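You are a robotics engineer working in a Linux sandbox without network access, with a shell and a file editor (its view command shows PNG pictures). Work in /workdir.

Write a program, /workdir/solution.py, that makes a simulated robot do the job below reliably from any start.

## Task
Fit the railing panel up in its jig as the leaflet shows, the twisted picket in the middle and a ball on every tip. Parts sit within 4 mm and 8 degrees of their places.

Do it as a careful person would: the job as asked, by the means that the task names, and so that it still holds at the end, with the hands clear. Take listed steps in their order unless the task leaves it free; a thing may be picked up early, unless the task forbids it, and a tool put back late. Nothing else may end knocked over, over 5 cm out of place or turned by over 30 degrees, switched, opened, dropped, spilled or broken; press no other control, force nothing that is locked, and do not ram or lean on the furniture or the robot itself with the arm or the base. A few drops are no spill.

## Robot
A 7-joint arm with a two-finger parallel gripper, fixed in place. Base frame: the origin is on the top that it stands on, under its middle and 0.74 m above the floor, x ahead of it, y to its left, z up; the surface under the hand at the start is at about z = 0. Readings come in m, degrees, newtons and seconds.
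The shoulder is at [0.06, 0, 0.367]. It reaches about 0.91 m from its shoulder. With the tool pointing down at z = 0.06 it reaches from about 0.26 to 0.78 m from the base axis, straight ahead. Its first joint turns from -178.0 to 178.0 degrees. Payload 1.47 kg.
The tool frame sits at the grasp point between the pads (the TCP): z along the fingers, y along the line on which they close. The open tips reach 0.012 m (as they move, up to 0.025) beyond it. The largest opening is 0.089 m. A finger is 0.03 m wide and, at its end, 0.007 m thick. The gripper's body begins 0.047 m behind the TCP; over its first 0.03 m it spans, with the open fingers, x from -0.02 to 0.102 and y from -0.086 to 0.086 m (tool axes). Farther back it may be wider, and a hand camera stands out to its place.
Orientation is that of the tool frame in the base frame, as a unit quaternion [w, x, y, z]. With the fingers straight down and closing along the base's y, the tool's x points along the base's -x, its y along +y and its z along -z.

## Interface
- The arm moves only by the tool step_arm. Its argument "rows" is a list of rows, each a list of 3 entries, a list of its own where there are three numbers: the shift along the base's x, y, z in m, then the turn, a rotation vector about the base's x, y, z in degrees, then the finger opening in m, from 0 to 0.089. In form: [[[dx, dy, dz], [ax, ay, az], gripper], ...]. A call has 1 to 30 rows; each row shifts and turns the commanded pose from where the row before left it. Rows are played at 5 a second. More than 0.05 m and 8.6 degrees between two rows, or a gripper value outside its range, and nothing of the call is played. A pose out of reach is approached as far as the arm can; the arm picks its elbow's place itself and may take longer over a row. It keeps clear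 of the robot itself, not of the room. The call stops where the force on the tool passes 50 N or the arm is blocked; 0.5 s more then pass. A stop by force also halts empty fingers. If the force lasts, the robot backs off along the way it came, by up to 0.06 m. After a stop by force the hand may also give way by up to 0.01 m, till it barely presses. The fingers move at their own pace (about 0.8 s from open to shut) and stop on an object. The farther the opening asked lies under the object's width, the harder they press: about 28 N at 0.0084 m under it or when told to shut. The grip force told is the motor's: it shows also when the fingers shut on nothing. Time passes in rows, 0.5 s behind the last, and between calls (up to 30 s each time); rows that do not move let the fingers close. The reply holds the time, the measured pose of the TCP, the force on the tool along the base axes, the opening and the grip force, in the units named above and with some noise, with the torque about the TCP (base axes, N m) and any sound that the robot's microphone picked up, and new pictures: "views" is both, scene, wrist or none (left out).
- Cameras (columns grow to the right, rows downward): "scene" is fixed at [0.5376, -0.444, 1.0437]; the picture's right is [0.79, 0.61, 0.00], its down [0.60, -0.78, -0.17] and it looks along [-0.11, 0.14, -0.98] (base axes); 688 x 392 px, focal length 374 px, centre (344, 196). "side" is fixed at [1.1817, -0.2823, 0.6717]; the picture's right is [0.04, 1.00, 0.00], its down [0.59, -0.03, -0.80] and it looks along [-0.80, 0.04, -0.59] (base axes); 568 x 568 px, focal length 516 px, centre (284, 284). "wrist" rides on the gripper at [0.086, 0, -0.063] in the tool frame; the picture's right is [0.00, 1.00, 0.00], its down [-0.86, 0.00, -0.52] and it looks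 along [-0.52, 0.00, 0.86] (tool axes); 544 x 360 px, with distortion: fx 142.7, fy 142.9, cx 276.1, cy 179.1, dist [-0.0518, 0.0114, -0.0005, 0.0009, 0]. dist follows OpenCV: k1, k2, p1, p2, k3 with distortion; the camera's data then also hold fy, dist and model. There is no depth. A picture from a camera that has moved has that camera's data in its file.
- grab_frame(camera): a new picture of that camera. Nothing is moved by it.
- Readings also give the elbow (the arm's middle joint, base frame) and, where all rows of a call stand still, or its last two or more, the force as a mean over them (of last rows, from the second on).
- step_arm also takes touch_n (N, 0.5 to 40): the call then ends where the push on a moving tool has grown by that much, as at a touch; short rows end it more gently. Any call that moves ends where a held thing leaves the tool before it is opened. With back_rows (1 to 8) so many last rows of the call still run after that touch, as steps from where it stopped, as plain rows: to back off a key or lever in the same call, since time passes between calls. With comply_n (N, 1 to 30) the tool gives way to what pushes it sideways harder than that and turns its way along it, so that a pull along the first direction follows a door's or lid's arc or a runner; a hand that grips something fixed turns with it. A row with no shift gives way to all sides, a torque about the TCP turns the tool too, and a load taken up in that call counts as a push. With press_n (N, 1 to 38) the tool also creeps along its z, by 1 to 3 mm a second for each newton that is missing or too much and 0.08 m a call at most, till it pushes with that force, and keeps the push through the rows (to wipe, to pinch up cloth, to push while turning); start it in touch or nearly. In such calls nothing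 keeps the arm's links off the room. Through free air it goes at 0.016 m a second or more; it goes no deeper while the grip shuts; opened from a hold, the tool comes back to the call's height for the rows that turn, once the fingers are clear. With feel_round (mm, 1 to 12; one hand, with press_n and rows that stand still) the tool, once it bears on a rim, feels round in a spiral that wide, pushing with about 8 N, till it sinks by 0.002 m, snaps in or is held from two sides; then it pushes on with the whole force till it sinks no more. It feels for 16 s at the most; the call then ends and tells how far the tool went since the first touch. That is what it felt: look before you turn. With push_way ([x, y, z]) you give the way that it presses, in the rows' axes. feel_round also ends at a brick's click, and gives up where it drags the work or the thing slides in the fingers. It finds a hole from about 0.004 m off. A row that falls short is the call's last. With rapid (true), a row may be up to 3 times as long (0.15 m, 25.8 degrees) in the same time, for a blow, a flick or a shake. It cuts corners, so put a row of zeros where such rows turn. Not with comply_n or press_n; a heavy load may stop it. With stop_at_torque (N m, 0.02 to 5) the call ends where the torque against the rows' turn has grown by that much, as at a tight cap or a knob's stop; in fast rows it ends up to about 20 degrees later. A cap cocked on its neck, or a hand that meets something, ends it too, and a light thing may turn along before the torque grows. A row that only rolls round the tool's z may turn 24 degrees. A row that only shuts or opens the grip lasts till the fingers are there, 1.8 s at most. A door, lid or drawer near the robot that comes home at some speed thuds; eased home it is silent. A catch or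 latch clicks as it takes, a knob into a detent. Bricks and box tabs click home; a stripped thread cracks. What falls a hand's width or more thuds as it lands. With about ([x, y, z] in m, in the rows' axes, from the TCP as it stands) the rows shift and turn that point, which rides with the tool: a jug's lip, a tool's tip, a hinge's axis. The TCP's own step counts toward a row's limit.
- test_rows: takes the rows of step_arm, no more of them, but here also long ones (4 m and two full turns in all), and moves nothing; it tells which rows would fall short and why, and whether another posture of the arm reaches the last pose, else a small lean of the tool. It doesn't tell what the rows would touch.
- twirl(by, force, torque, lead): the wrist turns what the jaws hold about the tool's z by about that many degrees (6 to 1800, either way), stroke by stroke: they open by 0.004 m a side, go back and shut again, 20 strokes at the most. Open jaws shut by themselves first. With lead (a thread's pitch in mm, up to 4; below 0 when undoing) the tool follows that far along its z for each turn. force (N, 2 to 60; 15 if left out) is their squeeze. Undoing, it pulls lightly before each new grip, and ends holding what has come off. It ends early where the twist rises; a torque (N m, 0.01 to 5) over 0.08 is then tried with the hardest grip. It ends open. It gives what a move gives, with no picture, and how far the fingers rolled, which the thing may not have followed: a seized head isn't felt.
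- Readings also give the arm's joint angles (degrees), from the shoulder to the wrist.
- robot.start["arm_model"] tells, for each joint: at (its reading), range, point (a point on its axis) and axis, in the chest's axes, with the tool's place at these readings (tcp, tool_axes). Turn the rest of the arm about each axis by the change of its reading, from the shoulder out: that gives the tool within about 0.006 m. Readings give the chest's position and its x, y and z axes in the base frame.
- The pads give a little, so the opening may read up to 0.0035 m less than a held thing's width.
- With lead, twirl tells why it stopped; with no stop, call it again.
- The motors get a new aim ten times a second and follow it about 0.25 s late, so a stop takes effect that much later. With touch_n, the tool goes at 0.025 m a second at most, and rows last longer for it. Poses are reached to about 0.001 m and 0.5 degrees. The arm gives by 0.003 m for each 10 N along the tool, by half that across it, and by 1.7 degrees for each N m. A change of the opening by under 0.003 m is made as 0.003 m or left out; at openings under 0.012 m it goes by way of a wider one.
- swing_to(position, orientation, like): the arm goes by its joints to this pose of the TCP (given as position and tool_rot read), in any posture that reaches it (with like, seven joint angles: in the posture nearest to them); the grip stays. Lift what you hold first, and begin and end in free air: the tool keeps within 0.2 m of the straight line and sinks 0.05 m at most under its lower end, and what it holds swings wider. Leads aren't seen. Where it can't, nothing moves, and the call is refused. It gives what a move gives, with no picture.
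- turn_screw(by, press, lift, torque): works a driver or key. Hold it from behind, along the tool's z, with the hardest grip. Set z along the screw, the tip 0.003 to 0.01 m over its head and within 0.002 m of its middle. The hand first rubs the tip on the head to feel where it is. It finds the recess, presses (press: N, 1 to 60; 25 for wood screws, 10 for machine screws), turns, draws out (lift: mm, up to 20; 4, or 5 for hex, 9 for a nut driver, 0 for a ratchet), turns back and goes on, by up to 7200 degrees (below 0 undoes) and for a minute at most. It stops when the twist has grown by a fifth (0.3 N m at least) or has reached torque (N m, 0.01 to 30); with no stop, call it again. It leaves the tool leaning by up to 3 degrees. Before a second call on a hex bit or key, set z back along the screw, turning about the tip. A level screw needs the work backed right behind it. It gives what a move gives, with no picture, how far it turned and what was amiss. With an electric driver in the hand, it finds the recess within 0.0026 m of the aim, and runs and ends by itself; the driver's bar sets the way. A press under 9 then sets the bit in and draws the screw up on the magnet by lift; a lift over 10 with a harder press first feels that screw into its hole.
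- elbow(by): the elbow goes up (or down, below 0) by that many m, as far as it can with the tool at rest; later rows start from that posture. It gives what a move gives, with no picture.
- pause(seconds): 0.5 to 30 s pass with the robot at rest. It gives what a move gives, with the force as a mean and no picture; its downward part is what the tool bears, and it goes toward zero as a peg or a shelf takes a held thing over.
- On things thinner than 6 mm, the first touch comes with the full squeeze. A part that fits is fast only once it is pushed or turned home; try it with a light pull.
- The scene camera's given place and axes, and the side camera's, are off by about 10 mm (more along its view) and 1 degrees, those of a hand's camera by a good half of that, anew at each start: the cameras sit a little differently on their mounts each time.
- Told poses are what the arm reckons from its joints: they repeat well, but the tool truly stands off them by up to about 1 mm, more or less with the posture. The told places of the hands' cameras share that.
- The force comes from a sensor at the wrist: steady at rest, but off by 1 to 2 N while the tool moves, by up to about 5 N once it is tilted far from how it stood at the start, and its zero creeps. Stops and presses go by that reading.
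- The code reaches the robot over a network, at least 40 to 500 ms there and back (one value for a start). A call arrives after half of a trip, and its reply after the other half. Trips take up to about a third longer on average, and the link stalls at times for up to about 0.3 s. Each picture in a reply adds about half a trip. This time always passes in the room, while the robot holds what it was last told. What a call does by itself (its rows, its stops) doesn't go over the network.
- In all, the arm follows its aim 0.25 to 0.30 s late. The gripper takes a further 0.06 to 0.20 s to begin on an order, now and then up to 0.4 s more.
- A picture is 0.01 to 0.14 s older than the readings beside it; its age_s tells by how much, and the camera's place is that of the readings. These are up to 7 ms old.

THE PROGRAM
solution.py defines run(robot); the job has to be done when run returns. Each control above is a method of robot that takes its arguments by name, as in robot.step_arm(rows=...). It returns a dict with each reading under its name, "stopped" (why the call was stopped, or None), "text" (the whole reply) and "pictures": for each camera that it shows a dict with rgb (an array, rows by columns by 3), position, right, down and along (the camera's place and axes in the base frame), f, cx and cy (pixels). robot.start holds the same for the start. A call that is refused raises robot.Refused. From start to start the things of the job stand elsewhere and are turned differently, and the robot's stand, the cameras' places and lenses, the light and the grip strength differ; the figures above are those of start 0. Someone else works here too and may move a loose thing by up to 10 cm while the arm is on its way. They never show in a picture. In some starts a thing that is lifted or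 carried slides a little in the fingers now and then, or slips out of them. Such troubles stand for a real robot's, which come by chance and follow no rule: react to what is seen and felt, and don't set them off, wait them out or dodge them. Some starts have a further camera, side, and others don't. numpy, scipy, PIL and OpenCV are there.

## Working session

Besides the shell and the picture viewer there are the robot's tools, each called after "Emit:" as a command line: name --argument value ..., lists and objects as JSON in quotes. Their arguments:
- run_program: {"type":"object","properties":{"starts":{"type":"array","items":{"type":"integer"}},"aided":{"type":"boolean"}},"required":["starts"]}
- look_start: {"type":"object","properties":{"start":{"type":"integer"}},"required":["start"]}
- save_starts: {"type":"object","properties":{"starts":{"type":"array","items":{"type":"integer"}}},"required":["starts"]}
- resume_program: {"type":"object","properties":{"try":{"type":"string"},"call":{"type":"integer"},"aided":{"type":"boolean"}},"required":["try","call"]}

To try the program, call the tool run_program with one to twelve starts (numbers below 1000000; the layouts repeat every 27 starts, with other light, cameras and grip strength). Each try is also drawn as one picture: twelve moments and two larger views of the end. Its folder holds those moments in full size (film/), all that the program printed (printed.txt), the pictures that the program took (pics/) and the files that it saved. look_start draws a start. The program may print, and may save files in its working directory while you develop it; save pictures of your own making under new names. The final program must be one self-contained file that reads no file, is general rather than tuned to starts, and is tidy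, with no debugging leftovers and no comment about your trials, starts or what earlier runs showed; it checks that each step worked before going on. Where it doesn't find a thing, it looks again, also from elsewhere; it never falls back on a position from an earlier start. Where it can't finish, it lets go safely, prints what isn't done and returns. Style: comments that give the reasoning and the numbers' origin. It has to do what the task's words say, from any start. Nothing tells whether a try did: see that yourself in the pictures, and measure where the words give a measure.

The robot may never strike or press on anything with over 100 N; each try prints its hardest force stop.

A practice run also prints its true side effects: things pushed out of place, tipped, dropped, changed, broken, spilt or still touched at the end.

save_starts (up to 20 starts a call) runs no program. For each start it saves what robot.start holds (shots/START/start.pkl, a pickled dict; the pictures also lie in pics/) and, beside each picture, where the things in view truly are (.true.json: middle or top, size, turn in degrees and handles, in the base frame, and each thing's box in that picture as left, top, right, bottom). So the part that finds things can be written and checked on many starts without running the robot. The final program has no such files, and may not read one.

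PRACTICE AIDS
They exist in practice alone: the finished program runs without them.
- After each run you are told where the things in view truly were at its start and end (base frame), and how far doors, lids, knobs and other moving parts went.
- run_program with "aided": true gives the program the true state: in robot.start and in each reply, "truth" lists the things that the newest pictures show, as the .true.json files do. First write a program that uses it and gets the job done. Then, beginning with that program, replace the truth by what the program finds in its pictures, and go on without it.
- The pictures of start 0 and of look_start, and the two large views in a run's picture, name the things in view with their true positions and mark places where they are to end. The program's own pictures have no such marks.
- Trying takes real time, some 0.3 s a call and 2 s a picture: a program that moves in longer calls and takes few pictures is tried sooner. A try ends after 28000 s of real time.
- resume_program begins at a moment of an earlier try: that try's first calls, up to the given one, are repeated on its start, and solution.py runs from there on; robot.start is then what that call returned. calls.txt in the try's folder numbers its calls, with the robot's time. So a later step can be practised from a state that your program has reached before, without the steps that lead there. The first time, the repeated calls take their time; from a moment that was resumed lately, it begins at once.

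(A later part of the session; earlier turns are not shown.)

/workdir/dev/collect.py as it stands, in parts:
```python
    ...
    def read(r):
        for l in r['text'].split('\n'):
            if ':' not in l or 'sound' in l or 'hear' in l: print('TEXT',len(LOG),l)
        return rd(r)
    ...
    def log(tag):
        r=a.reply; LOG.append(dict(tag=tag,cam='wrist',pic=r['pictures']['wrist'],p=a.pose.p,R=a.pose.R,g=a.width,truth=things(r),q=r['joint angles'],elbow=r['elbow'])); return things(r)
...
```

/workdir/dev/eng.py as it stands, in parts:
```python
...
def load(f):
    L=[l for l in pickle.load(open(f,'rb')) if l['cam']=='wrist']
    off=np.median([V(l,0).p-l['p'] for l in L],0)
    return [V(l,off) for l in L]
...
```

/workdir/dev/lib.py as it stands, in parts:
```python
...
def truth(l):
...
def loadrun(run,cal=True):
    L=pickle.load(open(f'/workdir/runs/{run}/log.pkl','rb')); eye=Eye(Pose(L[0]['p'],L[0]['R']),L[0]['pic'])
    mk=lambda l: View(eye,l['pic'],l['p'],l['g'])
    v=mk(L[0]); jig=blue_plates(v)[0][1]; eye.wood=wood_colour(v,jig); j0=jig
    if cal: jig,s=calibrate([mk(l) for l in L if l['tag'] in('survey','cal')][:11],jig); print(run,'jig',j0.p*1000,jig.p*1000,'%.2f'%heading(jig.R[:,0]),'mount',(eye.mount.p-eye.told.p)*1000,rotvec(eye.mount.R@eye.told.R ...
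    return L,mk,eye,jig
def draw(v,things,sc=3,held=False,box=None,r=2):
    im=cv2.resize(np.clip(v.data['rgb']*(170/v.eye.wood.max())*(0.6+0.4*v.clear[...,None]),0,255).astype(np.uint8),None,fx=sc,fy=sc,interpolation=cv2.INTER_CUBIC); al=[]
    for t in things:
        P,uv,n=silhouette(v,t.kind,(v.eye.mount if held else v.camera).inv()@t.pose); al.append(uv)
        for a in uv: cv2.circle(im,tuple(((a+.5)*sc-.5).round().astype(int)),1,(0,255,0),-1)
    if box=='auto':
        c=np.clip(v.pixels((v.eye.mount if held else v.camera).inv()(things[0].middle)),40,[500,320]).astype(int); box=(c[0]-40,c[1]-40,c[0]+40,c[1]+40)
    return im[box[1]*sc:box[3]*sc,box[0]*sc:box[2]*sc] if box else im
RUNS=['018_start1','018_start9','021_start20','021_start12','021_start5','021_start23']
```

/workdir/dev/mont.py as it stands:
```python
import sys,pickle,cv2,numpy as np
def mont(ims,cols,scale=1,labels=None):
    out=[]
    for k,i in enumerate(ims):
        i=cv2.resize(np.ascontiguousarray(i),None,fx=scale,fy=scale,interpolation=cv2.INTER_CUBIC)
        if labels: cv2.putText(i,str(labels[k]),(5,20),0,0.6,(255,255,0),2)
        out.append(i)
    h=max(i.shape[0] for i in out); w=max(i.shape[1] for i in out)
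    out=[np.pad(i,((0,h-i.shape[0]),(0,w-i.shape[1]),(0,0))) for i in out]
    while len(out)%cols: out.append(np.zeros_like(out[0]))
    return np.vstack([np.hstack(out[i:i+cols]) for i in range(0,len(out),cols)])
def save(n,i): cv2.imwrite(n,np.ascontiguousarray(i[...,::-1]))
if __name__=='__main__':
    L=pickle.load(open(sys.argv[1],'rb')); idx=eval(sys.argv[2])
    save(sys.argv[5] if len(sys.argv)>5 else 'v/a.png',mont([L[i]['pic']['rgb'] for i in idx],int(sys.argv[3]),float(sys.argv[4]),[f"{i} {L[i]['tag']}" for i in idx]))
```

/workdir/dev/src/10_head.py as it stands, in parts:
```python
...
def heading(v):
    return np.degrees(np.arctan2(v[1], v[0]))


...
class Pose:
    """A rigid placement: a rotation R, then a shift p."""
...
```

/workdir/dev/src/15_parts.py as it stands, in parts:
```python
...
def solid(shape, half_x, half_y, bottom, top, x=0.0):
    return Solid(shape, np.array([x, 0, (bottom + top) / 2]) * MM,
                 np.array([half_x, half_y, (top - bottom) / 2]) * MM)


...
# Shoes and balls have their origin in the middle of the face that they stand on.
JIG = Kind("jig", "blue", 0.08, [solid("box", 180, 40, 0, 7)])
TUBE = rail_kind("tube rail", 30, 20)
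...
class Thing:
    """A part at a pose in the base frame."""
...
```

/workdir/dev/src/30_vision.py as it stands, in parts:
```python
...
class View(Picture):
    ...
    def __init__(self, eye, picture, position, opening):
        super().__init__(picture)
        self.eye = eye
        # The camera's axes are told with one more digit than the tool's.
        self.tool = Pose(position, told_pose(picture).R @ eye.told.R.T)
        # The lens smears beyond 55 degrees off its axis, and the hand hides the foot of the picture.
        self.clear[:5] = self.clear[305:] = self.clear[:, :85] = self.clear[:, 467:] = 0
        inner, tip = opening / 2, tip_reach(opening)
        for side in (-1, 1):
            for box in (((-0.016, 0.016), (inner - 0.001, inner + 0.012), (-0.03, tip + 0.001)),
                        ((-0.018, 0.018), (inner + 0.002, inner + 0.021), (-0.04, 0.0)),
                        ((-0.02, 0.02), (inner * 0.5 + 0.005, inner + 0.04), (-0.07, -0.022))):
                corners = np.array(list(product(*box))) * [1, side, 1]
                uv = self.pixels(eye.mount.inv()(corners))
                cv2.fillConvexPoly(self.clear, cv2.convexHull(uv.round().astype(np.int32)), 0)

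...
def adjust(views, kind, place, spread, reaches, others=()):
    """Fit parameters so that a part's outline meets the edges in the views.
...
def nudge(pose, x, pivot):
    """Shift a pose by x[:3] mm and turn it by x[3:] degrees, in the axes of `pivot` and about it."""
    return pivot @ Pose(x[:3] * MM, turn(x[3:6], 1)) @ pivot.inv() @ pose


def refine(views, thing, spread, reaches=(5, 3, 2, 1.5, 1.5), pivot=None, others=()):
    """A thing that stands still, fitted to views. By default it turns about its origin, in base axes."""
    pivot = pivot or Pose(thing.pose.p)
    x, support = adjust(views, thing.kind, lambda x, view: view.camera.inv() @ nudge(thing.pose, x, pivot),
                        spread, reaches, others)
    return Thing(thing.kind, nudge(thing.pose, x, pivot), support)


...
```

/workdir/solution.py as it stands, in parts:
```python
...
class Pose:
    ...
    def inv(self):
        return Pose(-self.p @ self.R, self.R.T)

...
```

```bash
cd /workdir; ls runs; python3 - <<'E'
import pickle
for r in ['018_start1','021_start23']:
    L=pickle.load(open(f'runs/{r}/log.pkl','rb'))
    print(r,' '.join(f"{i}:{l['tag']}" for i,l in enumerate(L)))
print(L[1]['truth'][:20])
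E
cat dev/lay.py; cat dev/ba2.py | head -80
```

```text
002_start1
004_start0
005_start2
005_start23
006_start0
007_start0
008_start0
009_start0
010_start0
011_start0
012_start0
013_start0
014_start0
015_start0
016_start0
017_start0
018_start1
018_start9
019_start1
020_start1
021_start12
021_start20
021_start23
021_start5
018_start1 0:survey 1:survey 2:survey 3:survey 4:survey 5:cal 6:cal 7:cal 8:cal 9:cal 10:cal 11:rack 12:rack 13:rack 14:rack 15:hover 16:hover 17:hover 18:open 19:grip 20:carry 21:over 22:in 23:after 24:tube 25:tube 26:hover 27:open 28:grip 29:carry 30:carry 31:over 32:in 33:after 34:hover 35:open 36:grip 37:carry 38:carry 39:over 40:in 41:after 42:hover 43:open 44:grip 45:carry 46:carry 47:over 48:in 49:after 50:hover 51:open 52:grip 53:carry 54:carry 55:over 56:in 57:after 58:hover 59:open 60:grip 61:carry 62:carry 63:over 64:in 65:after 66:row 67:row 68:row 69:row 70:hover 71:hover 72:hover 73:open 74:grip 75:carry 76:over 77:in 78:after 79:hover 80:hover 81:hover 82:open 83:grip 84:carry 85:over 86:in 87:after 88:row 89:row 90:row 91:row 92:hover 93:hover 94:hover 95:open 96:grip 97:carry 98:over 99:in 100:after 101:row 102:row 103:row 104:row 105:hover 106:hover 107:hover 108:open 109:grip 110:carry 111:over 112:in 113:after 114:hover 115:hover 116:hover 117:open 118:grip 119:carry 120:over 121:in 122:after 123:hover 124:hover 125:hover 126:open 127:grip 128:carry 129:over 130:in 131:after 132:hover 133:hover 134:hover 135:open 136:grip 137:carry 138:over 139:in 140:after 141:hover 142:hover 143:hover 144:open 145:grip 146:carry 147:over 148:in 149:after 150:end 151:end
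021_start23 0:survey 1:survey 2:survey 3:survey 4:survey 5:cal 6:cal 7:cal 8:cal 9:cal 10:cal 11:rack 12:rack 13:rack 14:hover 15:hover 16:hover 17:open 18:grip 19:carry 20:over 21:in 22:after 23:tube 24:tube 25:hover 26:open 27:grip 28:carry 29:carry 30:over 31:in 32:after 33:hover 34:open 35:grip 36:carry 37:carry 38:over 39:in 40:after 41:hover 42:open 43:grip 44:carry 45:carry 46:over 47:in 48:after 49:hover 50:open 51:grip 52:carry 53:carry 54:over 55:in 56:after 57:hover 58:open 59:grip 60:carry 61:carry 62:over 63:in 64:after 65:row 66:row 67:row 68:row 69:hover 70:hover 71:hover 72:open 73:grip 74:carry 75:over 76:in 77:after 78:row 79:row 80:row 81:row 82:hover 83:hover 84:hover 85:open 86:grip 87:carry 88:over 89:in 90:after 91:row 92:row 93:row 94:row 95:hover 96:hover 97:hover 98:open 99:grip 100:carry 101:over 102:in 103:after 104:hover 105:hover 106:hover 107:open 108:grip 109:carry 110:over 111:in 112:after 113:hover 114:hover 115:hover 116:open 117:grip 118:carry 119:over 120:in 121:after 122:end 123:end
[{'name': 'punched tube rail', 'centre': [0.466, -0.34, 0.01], 'size': [0.3, 0.03, 0.02], 'yaw': 2.0, 'tilt': 0, 'foot_top_z': [0.0, 0.02]}, {'name': 'punched flat rail', 'centre': [0.518, -0.423, 0.016], 'size': [0.3, 0.025, 0.008], 'yaw': 2.0, 'tilt': 4, 'foot_top_z': [0.003, 0.029]}, {'name': 'end post', 'centre': [0.17, -0.374, 0.098], 'size': [0.02, 0.02, 0.18], 'yaw': 0.0, 'tilt': 0, 'foot_top_z': [0.008, 0.188]}, {'name': 'end post', 'centre': [0.17, -0.324, 0.098], 'size': [0.02, 0.02, 0.18], 'yaw': 0.0, 'tilt': 0, 'foot_top_z': [0.008, 0.188]}, {'name': 'plain picket', 'centre': [0.17, -0.274, 0.094], 'size': [0.012, 0.012, 0.18], 'yaw': 0.0, 'tilt': 0, 'foot_top_z': [0.004, 0.184]}, {'name': 'twisted picket', 'centre': [0.17, -0.224, 0.094], 'size':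 [0.016, 0.016, 0.18], 'yaw': 0.0, 'tilt': 0, 'foot_top_z': [0.004, 0.184]}, {'name': 'plain picket', 'centre': [0.17, -0.174, 0.094], 'size': [0.012, 0.012, 0.18], 'yaw': 0.0, 'tilt': 0, 'foot_top_z': [0.004, 0.184]}, {'name': 'cast picket shoe', 'centre': [0.655, -0.365, 0.012], 'size': [0.029, 0.029, 0.023], 'yaw': -1.0, 'tilt': 0, 'foot_top_z': [0.0, 0.023]}, {'name': 'cast picket shoe', 'centre': [0.771, -0.364, 0.012], 'size': [0.029, 0.029, 0.023], 'yaw': 12.0, 'tilt': 0, 'foot_top_z': [0.0, 0.023]}, {'name': 'large ball finial', 'centre': [0.671, -0.311, 0.026], 'size': [0.036, 0.036, 0.052], 'yaw': -15.0, 'tilt': 0, 'foot_top_z': [0.0, 0.052]}, {'name': 'small ball finial', 'centre': [0.636, -0.201, 0.02], 'size': [0.024, 0.024, 0.041], 'yaw': -28.0, 'tilt': 0, 'foot_top_z': [0.0, 0.041]}, {'name': 'small ball finial', 'centre': [0.723, -0.224, 0.02], 'size': [0.024, 0.024, 0.041], 'yaw': 25.0, 'tilt': 0, 'foot_top_z': [0.0, 0.041]}, {'name': 'small ball finial', 'centre': [0.829, -0.211, 0.012], 'size': [0.024, 0.024, 0.041], 'yaw': 61.0, 'tilt': 90, 'foot_top_z': [-0.005, 0.029]}, {'name': 'large ball finial', 'centre': [0.78, -0.294, 0.026], 'size': [0.036, 0.036, 0.052], 'yaw': -22.0, 'tilt': 0, 'foot_top_z': [0.0, 0.052]}]
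import json,glob,pickle,sys
for s in range(27):
    d=pickle.load(open(f'shots/{s}/start.pkl','rb'))
    T={}
    for c in ['scene','side','wrist']:
        try: t=json.load(open(f'shots/{s}/pics/000_{c}.true.json'))['things']
        except: continue
        for x in t: T[(x['name'],tuple(x['centre']))]=x
    ab={'punched flat rail':'F','punched tube rail':'T','cast picket shoe':'sh','large ball finial':'L','small ball finial':'s','leaflet':'leaf'}
    print(s,d['position'],len(d['pictures']),' '.join(f"{ab.get(k[0],k[0][:3])}({x['centre'][0]*1000:.0f},{x['centre'][1]*1000:.0f}"+(f",{x['centre'][2]*1000:.0f},y{x['yaw']:.0f},t{x['tilt']})" if 'rail' in k[0] or x['tilt'] or 'leaf' in k[0] else ')') for k,x in sorted(T.items()) if not(('picket' in k[0] and 'shoe' not in k[0] or 'post' in k[0]) and abs(x['centre'][0]-.17)<1e-3)), ''.join(k[0][0] for k,x in sorted(T.items(),key=lambda a:a[0][1][1]) if ('picket' in k[0] and 'shoe' not in k[0] or 'post' in k[0])))
from eng import *
import sys
intr=float(sys.argv[1])
Vs=load('/workdir/runs/006_start0/log.pkl'); Vs=Vs[:16]+Vs[22:23]
P0=dict(jx=429.8,jy=-264.3,jz=0,jyaw=0,L=360,W=80,T=6,lx=98,ll=32,li=17,lt=6,lh=16,ex=152,el=24,tx=418.6,ty=-363.2,tyaw=-3.7,tl=300,tw=30,th=20,pitch=65,p2=130,hole=12,hole2=12,bias=0)
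names=list(P0)
def model(x):
    p=dict(zip(names,x)); m=1e-3; J=rv([0,0,np.radians(p['jyaw'])]); jc=np.array([p['jx'],p['jy'],p['jz']])*m
    def B(R,o,c,h,k='box'): return (k,R,o+R@np.array(c)*m,np.array(h)*m)
    pr=[B(J,jc,[0,0,p['T']/2],[p['L']/2,p['W']/2,p['T']/2])]
    for a in(-1,1):
        for b in(-1,1): pr.append(B(J,jc,[a*p['lx'],b*(p['li']+p['lt']/2),p['T']+p['lh']/2],[p['ll']/2,p['lt']/2,p['lh']/2]))
        pr.append(B(J,jc,[a*(p['ex']+p['lt']/2),0,p['T']+p['lh']/2],[p['lt']/2,p['el']/2,p['lh']/2]))
    R=rv([0,0,np.radians(p['tyaw'])]); o=np.array([p['tx'],p['ty'],p['jz']])*m
    pr.append(B(R,o,[0,0,p['th']/2],[p['tl']/2,p['tw']/2,p['th']/2]))
    for i in range(-2,3):
        s=p['hole2' if abs(i)==2 else 'hole']
        pr.append(B(R,o,[np.sign(i)*p['p2' if abs(i)==2 else 'pitch'],0,p['th']-1],[s/2,s/2,1],'hole'))
    return pr
x=np.array([P0[n] for n in names],float); h=np.zeros(11); D=np.zeros((len(Vs),6)); nx=len(x)
hs=np.r_[[1e-3]*3,[np.pi/180]*3,1,1,1,.01,.01]; ds=np.r_[[1e-3]*3,[np.pi/180]*3]
h[:6]=np.array([5.8,.7,-2.4,.34,.08,.17])*hs[:6]
def filt(v,pr,ob,d):
    out=[]
    for k,U,m,n,w,S in ob:
        ok=np.ones(len(U),bool)
        if k in(0,7):
            # drop edges whose partner (top/bottom) lies within 4 px, and all bottom edges
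            a=v.proj(pts(pr[k],U),h,d); b=v.proj(pts(pr[k],U*[1,1,-1]),h,d); dist=np.abs(((a-b)*n).sum(1))
            ok=(U[:,2]>-0.99)&((S==1)|(dist>4))
        out.append((k,U[ok],m[ok],n[ok],w[ok],S[ok]))
    return out
for it,r in enumerate([3,2,2,1.5,1.5]):
    pr=model(x); obs=[filt(v,pr,collect(v,pr,h,d,r,step=0.003,lim=1.0),d) for v,d in zip(Vs,D)]
    x0=x.copy(); fr=True
    def res(z):
        xx=z[:nx]; hh=z[nx:nx+11]*hs; DD=z[nx+11:].reshape(-1,6)*ds if fr else D; pr=model(xx); out=[]
        for v,d,ob in zip(Vs,DD,obs):
            P=np.vstack([pts(pr[o[0]],o[1]) for o in ob]); m,n,w,S=[np.concatenate([o[i] for o in ob]) for i in(2,3,4,5)]
            out.append((((v.proj(P,hh,d)-m)*n).sum(1)+xx[-1]*((S==1)*1.-(S==2)))*w)
        res.n=[np.median(np.abs(o)) for o in out]
        o=np.concatenate(out); o=np.sign(o)*np.sqrt(2*0.2*(np.sqrt(o*o+0.04)-0.2))
        return np.concatenate([o,(xx-x0)*0.05,z[nx:nx+6]*0.03,z[nx+6:nx+11]*intr]+[(z[nx+11:].reshape(-1,6)*[1,1,1,10,10,10]).ravel()*2])
    z=np.r_[x,h/hs,(D/ds).ravel()]
    s=least_squares(res,z,max_nfev=8); z=s.x; x=z[:nx]; h=z[nx:nx+11]*hs
    D=z[nx+11:].reshape(-1,6)*ds
    res(z)
print(r,np.round(np.mean(res.n),3),h/hs)
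print({n:round(float(a),2) for n,a in zip(names,x)}); print((D/ds).std(0),(D/ds).mean(0))
pickle.dump((x,h,D),open('/workdir/dev/ba2.pkl','wb'))
pr=model(x); 
```

View /workdir/start0/pics/000_scene.png

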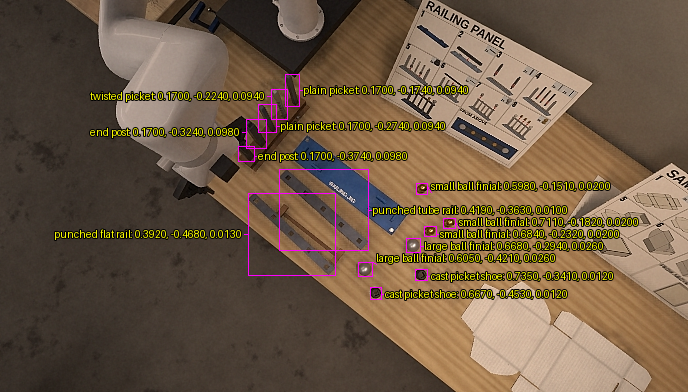

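```bash
cd /workdir; python3 dev/mont.py runs/018_start1/log.pkl "[0,1,2,3,4,5,6,7,11,12,13,14]" 3 1 v/a.png; python3 dev/lay.py; python3 -c "
import pickle
x,h,D=pickle.load(open('dev/ba2.pkl','rb'));print(x.round(2),h)"
```

```text
0 [0.2658, -0.4399, 0.3596] 3 sh(667,-453) sh(735,-341) L(605,-421) L(668,-294) F(392,-468,13,y-5,t3) T(419,-363,10,y-4,t0) s(598,-151) s(684,-232) s(711,-182) eeptp
1 [0.1044, -0.4273, 0.3607] 3 sh(607,-374) sh(724,-396) L(666,-296) L(718,-292) F(429,-447,16,y2,t0) T(413,-355,10,y-6,t0) s(572,-169) s(736,-178) s(779,-263) eeptp
2 [0.3173, -0.2955, 0.3462] 3 sh(636,-373) sh(724,-399) L(587,-172) L(698,-315) leaf(509,-5,133,y0,t0) F(465,-486,4,y-2,t0) T(435,-349,10,y4,t0) s(652,-165) s(704,-251) s(769,-282) eeptp
3 [0.3338, -0.3926, 0.3592] 3 sh(572,-409) sh(631,-461) L(674,-305) L(747,-302) F(346,-471,11,y-4,t39) T(386,-377,10,y-3,t0) s(563,-114) s(616,-169) s(752,-193) eeptp
4 [0.172, -0.3935, 0.2856] 3 sh(657,-447) sh(678,-385) L(649,-294) L(772,-179) F(465,-454,16,y-4,t0) T(452,-367,10,y3,t0) s(672,-190) s(706,-317) s(773,-239) eeptp
5 [0.2945, -0.2813, 0.3402] 3 sh(662,-370) sh(786,-294) L(606,-371) L(655,-423) F(390,-480,4,y2,t0) T(410,-357,10,y-1,t0) s(625,-62) s(668,-116) s(677,-301) eeptp
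6 [0.4275, -0.1769, 0.3057] 3 sh(682,-427) sh(736,-406) L(664,-323) L(725,-319) leaf(561,69,133,y7,t0) F(305,-431,15,y0,t4) T(406,-363,10,y-9,t0) s(582,-118) s(602,-187) s(767,-244) eeptp
7 [0.2785, -0.3712, 0.2973] 3 sh(578,-387) sh(646,-235) L(664,-288) L(762,-296) F(512,-455,16,y0,t3) T(385,-352,10,y-9,t0) s(601,-336) s(660,-182) s(761,-152) eeptp
8 [0.2397, -0.4731, 0.3006] 3 sh(640,-452) sh(672,-363) L(665,-306) L(736,-293) F(434,-430,16,y-2,t0) T(437,-367,10,y-3,t0) s(602,-172) s(646,-223) s(713,-209) eeptp
9 [0.4366, 0.0302, 0.3379] 3 sh(589,-344) sh(741,-372) L(667,-302) L(775,-300) leaf(468,104,133,y-20,t0) F(505,-462,15,y10,t4) T(393,-360,10,y-2,t0) s(632,-153) s(678,-222) s(702,-86) eeptp
10 [0.4603, 0.0441, 0.3185] 3 sh(673,-384) sh(742,-401) L(678,-294) L(761,-315) leaf(421,-33,133,y13,t0) F(472,-422,16,y-4,t0) T(427,-347,10,y-4,t0) s(655,-213) s(679,-137) s(752,-178) eeptp
11 [0.5095, -0.1596, 0.2826] 3 sh(674,-386) sh(791,-336) L(593,-413) L(726,-304) leaf(531,120,133,y2,t0) F(387,-450,13,y-17,t4) T(402,-363,10,y0,t0) s(582,-119) s(647,-259) s(747,-172) eeptp
12 [0.1922, -0.3537, 0.3591] 3 sh(662,-330) sh(670,-390) L(602,-350) L(752,-291) F(432,-428,16,y4,t0) T(393,-342,10,y0,t0) s(647,-189) s(655,-255) s(707,-177) eeptp
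13 [0.1344, -0.4056, 0.2821] 3 sh(610,-395) sh(718,-402) L(641,-176) L(671,-319) F(433,-460,16,y7,t0) T(394,-339,10,y-1,t0) s(541,-151) s(679,-115) s(755,-248) eeptp
14 [0.2309, -0.3811, 0.3663] 3 sh(667,-395) sh(799,-272) L(651,-302) L(735,-294) F(342,-471,11,y-4,t36) T(466,-395,10,y-6,t0) s(561,-114) s(630,-128) s(726,-206) eeptp
15 [0.2737, -0.293, 0.268] 3 sh(677,-395) sh(755,-344) L(671,-322) L(731,-287) F(405,-486,4,y3,t0) T(419,-362,10,y4,t0) s(597,-140) s(600,-333) s(667,-267) eeptp
16 [0.3095, -0.1807, 0.2905] 3 sh(657,-263) sh(729,-462) L(666,-326) L(725,-318) leaf(489,120,133,y-4,t0) F(510,-473,11,y8,t37) T(437,-366,10,y5,t0) s(586,-126) s(634,-128) s(753,-129) eeptp
17 [0.1956, -0.435, 0.3374] 3 sh(715,-265) sh(741,-336) L(596,-369) L(666,-433) F(433,-434,16,y-1,t0) T(379,-368,10,y-7,t0) s(556,-190) s(672,-317) s(672,-193) eeptp
18 [0.1557, -0.4135, 0.2683] 3 sh(663,-383) sh(719,-397) L(643,-441) L(688,-317) F(435,-455,16,y5,t0) T(421,-374,10,y5,t0) s(586,-168) s(630,-325) s(647,-230) eeptp
19 [0.4229, 0.0382, 0.3101] 3 sh(659,-405) sh(683,-239) L(668,-310) L(777,-293) leaf(426,53,133,y0,t0) F(392,-451,16,y10,t0) T(401,-362,10,y-2,t0) s(592,-156) s(601,-368) s(735,-182) eeptp
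20 [0.1756, -0.3158, 0.3446] 3 sh(646,-406) sh(773,-354) L(665,-311) L(736,-288) F(432,-404,4,y0,t0) T(456,-366,10,y0,t0) s(612,-157) s(685,-230) s(718,-182) eeptp
21 [0.4344, -0.1605, 0.3054] 3 sh(659,-357) sh(720,-484) L(665,-301) L(759,-307) leaf(383,141,133,y-1,t0) F(429,-418,16,y-2,t0) T(423,-348,10,y-1,t0) s(558,-150) s(720,-206) s(776,-234) eeptp
22 [0.482, -0.2296, 0.2663] 3 sh(638,-386) sh(759,-359) L(651,-308) L(782,-269) leaf(482,3,133,y3,t0) F(510,-445,15,y1,t3) T(419,-347,10,y-5,t0) s(562,-165) s(606,-156) s(695,-224) eeptp
23 [0.4721, -0.0226, 0.3543] 3 sh(655,-365) sh(771,-364) L(671,-311) L(780,-294) F(518,-423,16,y2,t4) T(466,-340,10,y2,t0) s(636,-201) s(723,-224) s(829,-211,12,y61,t90) eeptp
24 [0.4482, 0.2902, 0.3112] 3 sh(277,742) sh(428,673) end(324,170) end(374,170) L(320,675) L(416,585) pla(174,170) pla(274,170) F(453,395,16,y95,t0) T(344,428,10,y91,t0) s(182,714) s(186,557) s(188,604) twi(224,170) eeptp
25 [0.4555, -0.0818, 0.3585] 3 sh(658,-371) sh(731,-374) L(673,-302) L(741,-323) leaf(488,96,133,y-17,t0) F(547,-444,15,y9,t4) T(465,-367,10,y4,t0) s(638,-148) s(676,-212) s(768,-215) eeptp
26 [0.1935, -0.4494, 0.305] 3 sh(617,-475) sh(623,-386) L(658,-308) L(720,-305) F(396,-476,4,y-1,t0) T(409,-348,10,y5,t0) s(571,-184) s(685,-86) s(729,-256) eeptp
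[ 4.3009e+02 -2.6398e+02  1.3000e-01 -2.0000e-02  3.5921e+02  7.9570e+01
  6.6100e+00  9.8110e+01  3.1920e+01  1.7170e+01  6.0400e+00  1.5460e+01
  1.5184e+02  2.3940e+01  4.1866e+02 -3.6266e+02 -3.7500e+00  2.9971e+02
  3.0300e+01  1.9040e+01  6.5090e+01  1.3001e+02  1.1640e+01  1.1360e+01
 -4.0000e-02] [ 5.91787215e-03  8.26357423e-04 -2.37388240e-03  5.19962161e-03
  1.26909629e-03  2.01758897e-03 -1.93110802e-04 -9.76385417e-04
 -3.31170054e-04 -3.02206608e-06 -1.00655746e-05]
```

View /workdir/v/a.png

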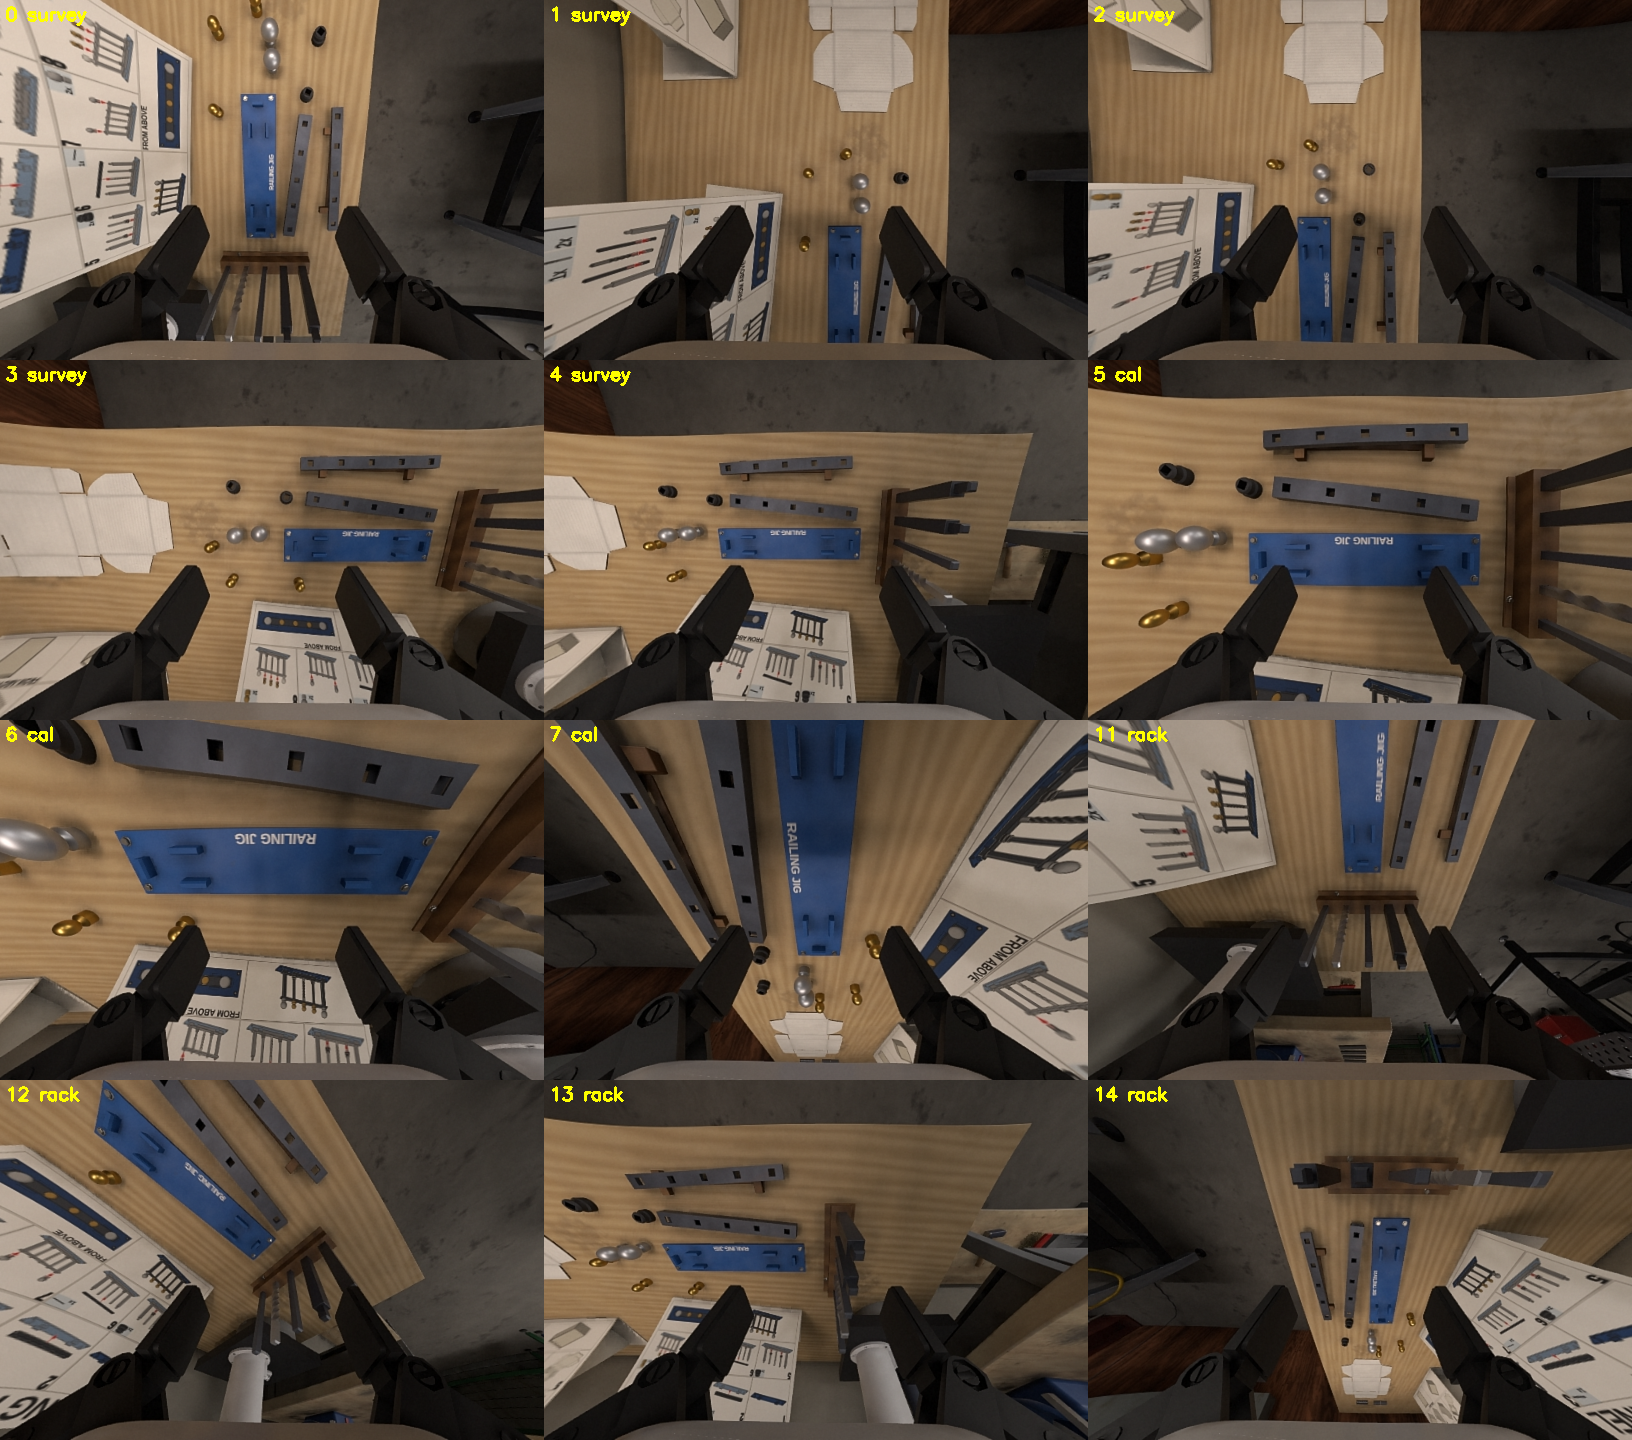

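```bash
cd /workdir/dev; cat > t2.py <<'E'
from lib import *
rng=np.random.default_rng(0)
res={}
for r in RUNS:
    L,mk,eye,jig=loadrun(r)
    for i,l in enumerate(L):
        if l['tag'] not in('hover','open'): continue
        v=mk(l); T=truth(l)
        t=min(T,key=lambda t:np.linalg.norm((t.pose.p-l['p'])[:2]))
        if t.t['tilt']>1: continue
        x=np.r_[rng.uniform(-3,3,2),0,0,0,rng.uniform(-1,1)]
        g=Thing(t.kind,nudge(t.pose,x,Pose(t.pose.p)))
        f=refine([v],g,[5,5,0,0,0,3 if t.kind in(TUBE,FLAT) else 0],others=[o for o in T if o is not t])
        res.setdefault((t.kind.name,l['tag'],round(l['p'][2],1) if l['tag']=='hover' else 0),[]).append(np.r_[(f.pose.p-t.pose.p)[:2]*1000,heading(f.pose.R[:,0])-t.t['yaw'],f.score*10])
for k in sorted(res):
    a=np.array(res[k]); print(k,len(a),'mean',a.mean(0),'sd',a.std(0),'max',np.abs(a).max(0)[:3],'minsup %.1f'%a[:,3].min())
E
python3 t2.py
```

```text
018_start1 jig [ 438.  -259.5    0. ] [ 428.2 -264.4    1.2] -0.07 mount [-14.6   4.4   5.9] [2.9 2.7 0.2] sup 0.90
018_start9 jig [ 427.5 -261.     0. ] [ 429.4 -263.3    0.9] 0.09 mount [ 0.  -0.1 -1.5] [-4.7  2.8  0.8] sup 0.90
021_start20 jig [ 430.5 -258.     0. ] [ 429.7 -264.3    0.9] -0.05 mount [ 1.1  1.1 -4.3] [-4.6 -0.2 -6.9] sup 0.91
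021_start12 jig [ 423.  -268.5    0. ] [ 429.1 -263.4    0.9] 0.03 mount [10.3 -5.6 -4.4] [-1.7 -1.3  1.1] sup 0.90
021_start5 jig [ 424.5 -265.5    0. ] [ 429.1 -264.9    0.7] -0.13 mount [3.5 3.8 5.3] [ 8.5 -2.8 -0.2] sup 0.91
021_start23 jig [ 433.5 -267.     0. ] [ 428.9 -264.     0.5] -0.07 mount [-1.7 -1.6 -0.8] [ 4.1 -2.5 -3.2] sup 0.92
('end post', 'hover', np.float64(0.2)) 8 mean [0.7 0.6 0.3 9.5] sd [0.4 0.3 0.7 0.4] max [1.4 1.1 1. ] minsup 8.7
('end post', 'open', 0) 8 mean [1.1 0.6 0.3 8.8] sd [0.8 0.5 0.4 0.3] max [2.1 1.3 0.7] minsup 8.2
('flat rail', 'hover', np.float64(0.1)) 6 mean [-0.8 -0.  -0.1  9.7] sd [0.9 0.4 0.1 0.1] max [2.1 0.6 0.3] minsup 9.5
('flat rail', 'hover', np.float64(0.2)) 3 mean [-0.7  0.  -0.1  9.7] sd [0.8 0.4 0.1 0.2] max [1.8 0.5 0.2] minsup 9.4
('flat rail', 'open', 0) 3 mean [-1.2 -0.2 -0.1  9.5] sd [1.1 0.3 0.1 0.1] max [2.8 0.6 0.2] minsup 9.4
('large ball', 'hover', np.float64(0.1)) 10 mean [-1.  -0.1  0.3  4.9] sd [1.  0.5 0.6 0.4] max [2.2 0.8 0.9] minsup 4.4
('large ball', 'hover', np.float64(0.2)) 5 mean [-0.7 -0.1  0.1  4.4] sd [0.9 1.5 0.6 0.7] max [1.9 2.7 1. ] minsup 3.7
('large ball', 'open', 0) 5 mean [-1.3  0.1 -0.   2.7] sd [2.4 0.9 0.5 1. ] max [4.5 1.4 0.7] minsup 1.1
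('plain picket', 'hover', np.float64(0.2)) 8 mean [1.6 0.6 0.1 8.6] sd [1.9 0.3 0.7 0.9] max [6.2 1.3 1. ] minsup 6.8
('plain picket', 'open', 0) 8 mean [2.5 0.5 0.1 8.7] sd [2.5 0.5 0.3 0.7] max [7.3 1.4 0.7] minsup 7.6
('shoe', 'hover', np.float64(0.1)) 10 mean [-0.5 -0.4 -0.1  9.2] sd [0.7 0.6 0.5 0.6] max [1.4 1.1 0.9] minsup 8.0
('shoe', 'hover', np.float64(0.2)) 5 mean [-0.7 -0.3  0.4 10. ] sd [0.5 0.6 0.5 0. ] max [1.3 1.1 1. ] minsup 10.0
('shoe', 'open', 0) 5 mean [-0.8 -0.4 -0.2  6.6] sd [0.8 0.5 0.5 1.8] max [2.2 1.  0.9] minsup 5.1
('small ball', 'hover', np.float64(0.1)) 22 mean [-1.2 -0.1  0.   9.2] sd [0.5 0.7 0.6 0.6] max [1.9 1.  0.9] minsup 8.1
('small ball', 'hover', np.float64(0.2)) 11 mean [-1.  -0.1  0.1  9.7] sd [0.6 0.7 0.6 0.3] max [1.8 1.  1. ] minsup 9.1
('small ball', 'open', 0) 11 mean [-1.7 -0.1 -0.3  8.6] sd [0.5 0.6 0.6 0.6] max [2.7 1.  1. ] minsup 7.5
('tube rail', 'hover', np.float64(0.1)) 12 mean [-0.6 -0.2 -0.2  8.7] sd [0.8 0.7 0.3 0.5] max [2.2 1.1 0.6] minsup 7.8
('tube rail', 'hover', np.float64(0.2)) 6 mean [-0.4 -0.1 -0.2  8.9] sd [0.4 0.7 0.3 0.5] max [1.  1.  0.6] minsup 7.9
('tube rail', 'open', 0) 6 mean [-0.8 -0.3 -0.2  8.7] sd [0.7 0.6 0.3 0.5] max [2.2 1.  0.6] minsup 8.0
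('twisted picket', 'hover', np.float64(0.2)) 4 mean [ 1.1 -0.8 -0.4  5.2] sd [0.7 0.5 0.6 1. ] max [1.9 1.6 0.8] minsup 3.5
('twisted picket', 'open', 0) 4 mean [ 1.3 -0.2 -0.1  4.9] sd [0.7 0.6 0.5 0.9] max [2.4 1.1 0.7] minsup 3.3
```

```bash
cd /workdir/dev; cat > t3.py <<'E'
from lib import *
import lib
Ls={r:loadrun(r,False) for r in RUNS}
def ev(name,T=7,sz=1,grow=0,idx=range(11),toponly=False):
    lib.JIG=Kind("jig","blue",0.08,[solid("box",180+grow,40+grow,(T-.1 if toponly else 0),T)])
    out=[];E=[]
    for r in RUNS:
        L,mk,eye,jig=Ls[r]; eye.mount=eye.told
        views=[mk(L[i]) for i in idx]
        def poses(x): return nudge(eye.mount, x[:6], Pose(eye.mount.p)), nudge(jig, x[6:], Pose(jig.p))
        def place(x, view):
            mount, plate = poses(x); return (view.tool @ mount).inv() @ plate
        x,s=adjust(views,lib.JIG,place,[8,8,8,1,1,1,20,20,sz,0,0,3],(14,10,6,4,3,2,1.5,1.5))
        eye.mount,j=poses(x); out.append(np.r_[j.p*1000-[430,-264,0],s*10]); e=[]
        for l in L:
            if l['tag']!='hover' or l['p'][2]>.1: continue
            T_=truth(l); t=min(T_,key=lambda t:np.linalg.norm((t.pose.p-l['p'])[:2]))
            if t.t['tilt']>1 or t.kind is LARGE: continue
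            f=refine([mk(l)],t,[5,5,0,0,0,3 if t.kind in(TUBE,FLAT) else 0],others=[o for o in T_ if o is not t]); e.append((f.pose.p-t.pose.p)[:2]*1000)
        E.append(np.mean(e,0))
    out=np.array(out); E=np.array(E); print(name,'jig',out.mean(0),out.std(0),'hover x',E[:,0],'y',E[:,1])
ev('base'); ev('T8',8); ev('T6',6); ev('z0',7,0); ev('T8 z0',8,0); ev('free z',7,5); ev('grow -.3',7,1,-.3); ev('grow .3',7,1,.3); ev('cal only',7,1,0,range(5,11)); ev('top',8,3,0,toponly=True)
E
python3 t3.py
```

```text
base jig [-0.9 -0.1  0.9  9.1] [0.5 0.6 0.2 0.1] hover x [-1.7 -0.7 -0.3 -0.7 -0.2 -0.9] y [-0.5  0.8 -0.7  0.6 -0.8  0.1]
T8 jig [-1.  -0.1 -0.   9. ] [0.5 0.6 0.2 0.1] hover x [-1.7 -0.7 -0.3 -0.8 -0.2 -0.9] y [-0.5  0.8 -0.7  0.6 -0.8  0.1]
T6 jig [-0.9 -0.1  1.8  9.2] [0.5 0.6 0.2 0.1] hover x [-1.7 -0.7 -0.2 -0.6 -0.1 -0.9] y [-0.5  0.8 -0.7  0.6 -0.8  0.1]
z0 jig [-1.  -0.1  0.   9. ] [0.4 0.6 0.  0.1] hover x [-1.3 -0.9 -0.  -0.5  0.2 -0.7] y [-0.6  0.8 -0.8  0.5 -0.8  0. ]
T8 z0 jig [-1.  -0.1  0.   9. ] [0.5 0.6 0.  0.1] hover x [-1.6 -0.8 -0.4 -0.8 -0.4 -0.9] y [-0.5  0.8 -0.7  0.6 -0.8  0.1]
free z jig [-0.9 -0.1  1.   9.1] [0.5 0.6 0.2 0.1] hover x [-1.8 -0.7 -0.3 -0.7 -0.2 -0.9] y [-0.5  0.8 -0.7  0.6 -0.8  0.1]
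grow -.3 jig [-0.9 -0.1  1.5  9.3] [0.5 0.6 0.2 0.2] hover x [-1.9 -0.8 -0.5 -0.8 -0.3 -1. ] y [-0.4  0.8 -0.6  0.7 -0.8  0.2]
grow .3 jig [-1.  -0.   0.3  8.9] [0.5 0.6 0.2 0.1] hover x [-1.5 -0.6 -0.1 -0.6  0.1 -0.8] y [-0.7  0.8 -0.9  0.6 -0.9  0. ]
cal only jig [-0.4 -0.1  1.   9.4] [0.6 0.6 0.4 0.2] hover x [-1.4  0.4 -0.  -0.4  0.4 -0.6] y [-0.6  0.7 -0.9  0.4 -0.9 -0. ]
top jig [-0.9 -0.1  0.   9.3] [0.5 0.6 0.3 0.2] hover x [-1.7 -0.6 -0.3 -0.7 -0.5 -1. ] y [-0.5  0.9 -0.7  0.7 -0.8  0.2]
```

```bash
cd /workdir/dev; sed -i 's/solid("box", 180, 40, 0, 7)/solid("box", 180, 40, 0, 8)/' src/15_parts.py; cat > t4.py <<'E'
from lib import *
L,mk,eye,jig=loadrun('018_start1')
ims=[]
for i in(20,29,45,53,75,97,110,128):
    l=L[i]; v=mk(l); T=truth(l); t=min(T,key=lambda t:np.linalg.norm((t.pose.p-l['p'])))
    ims.append(draw(v,[t],3,box=(200,130,350,320)))
save('/workdir/v/a.png',mont(ims,4,0.8))
E
python3 t4.py
```

```text
018_start1 jig [ 438.  -259.5    0. ] [ 428.3 -264.4    0.3] -0.07 mount [-14.5   4.5   5.8] [3.1 2.5 0.2] sup 0.89
```

View /workdir/v/a.png

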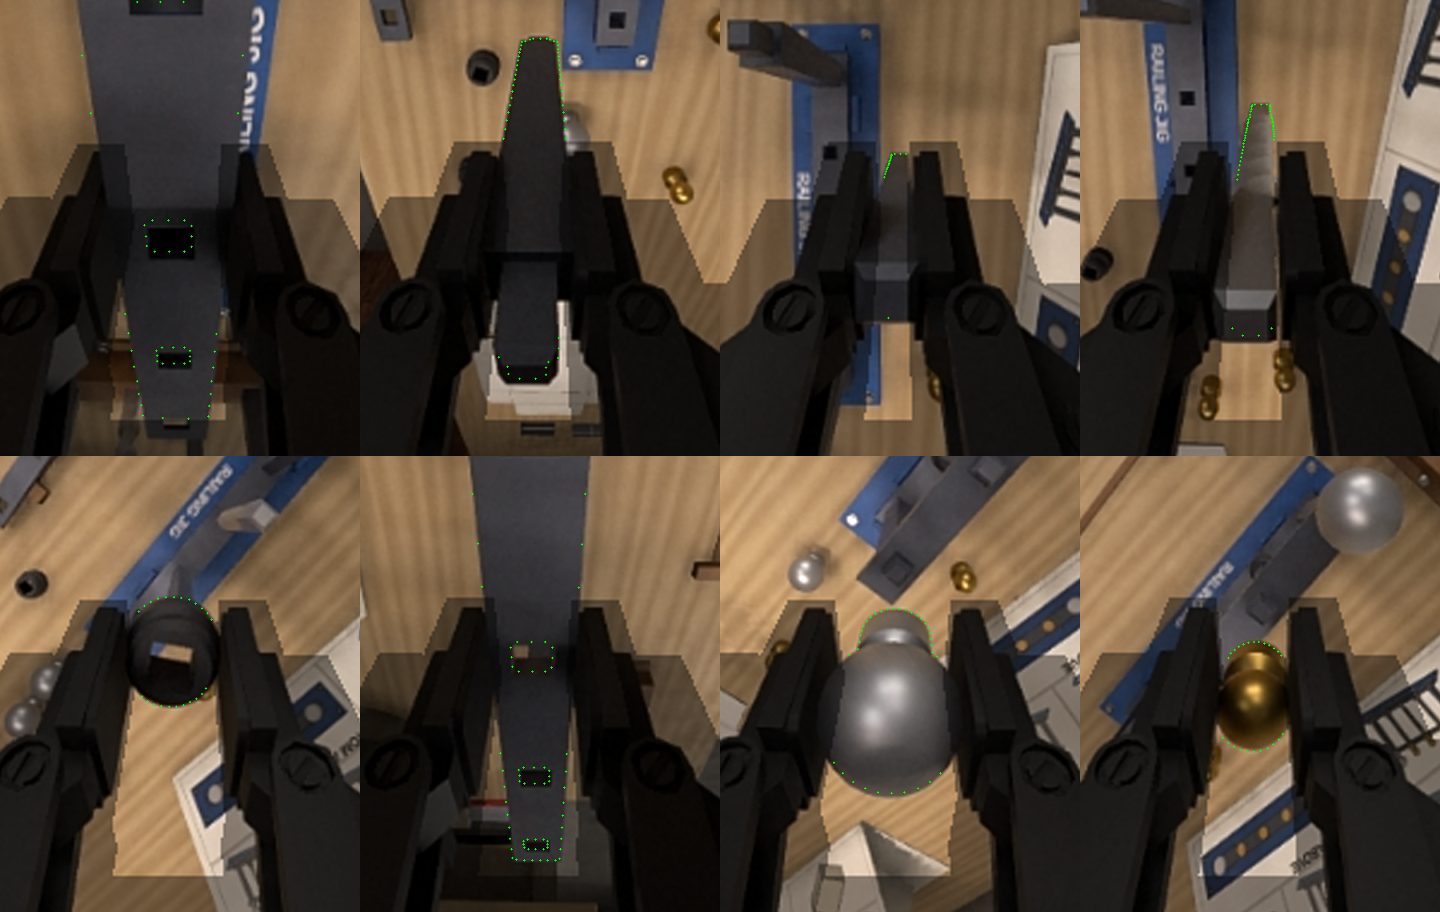

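```bash
cd /workdir/dev; python3 - <<'E'
import re
s=open('src/30_vision.py').read()
old=s[s.index("            for box in (((-0.016"):s.index("                corners = np.array(list(product(*box)))")]
new='''            for box in (((-0.015, 0.015), (inner + 0.001, inner + 0.011), (-0.03, tip)),
                        ((-0.016, 0.016), (inner + 0.003, inner + 0.018), (-0.04, tip - 0.018)),
                        ((-0.016, 0.016), (inner * 0.6 + 0.007, inner + 0.03), (-0.07, tip - 0.042))):
'''
open('src/30_vision.py','w').write(s.replace(old,new))
E
cat > t4.py <<'E'
from lib import *
L,mk,eye,jig=loadrun('021_start12')
ims=[]
for i in(1,16,28,44):
    l=L[i]; v=mk(l); im=draw(v,[],2); c=cv2.findContours((cv2.resize(v.clear,None,fx=2,fy=2)>.5).astype(np.uint8),cv2.RETR_LIST,cv2.CHAIN_APPROX_NONE)[0]; cv2.drawContours(im,c,-1,(0,255,0),1)
    ims.append(im[300:,100:1000])
save('/workdir/v/a.png',mont(ims,2,0.8))
E
python3 t4.py
```

```text
021_start12 jig [ 423.  -268.5    0. ] [ 429.  -263.4    0. ] 0.02 mount [10.  -5.6 -4.5] [-1.8 -0.8  1.2] sup 0.89
```

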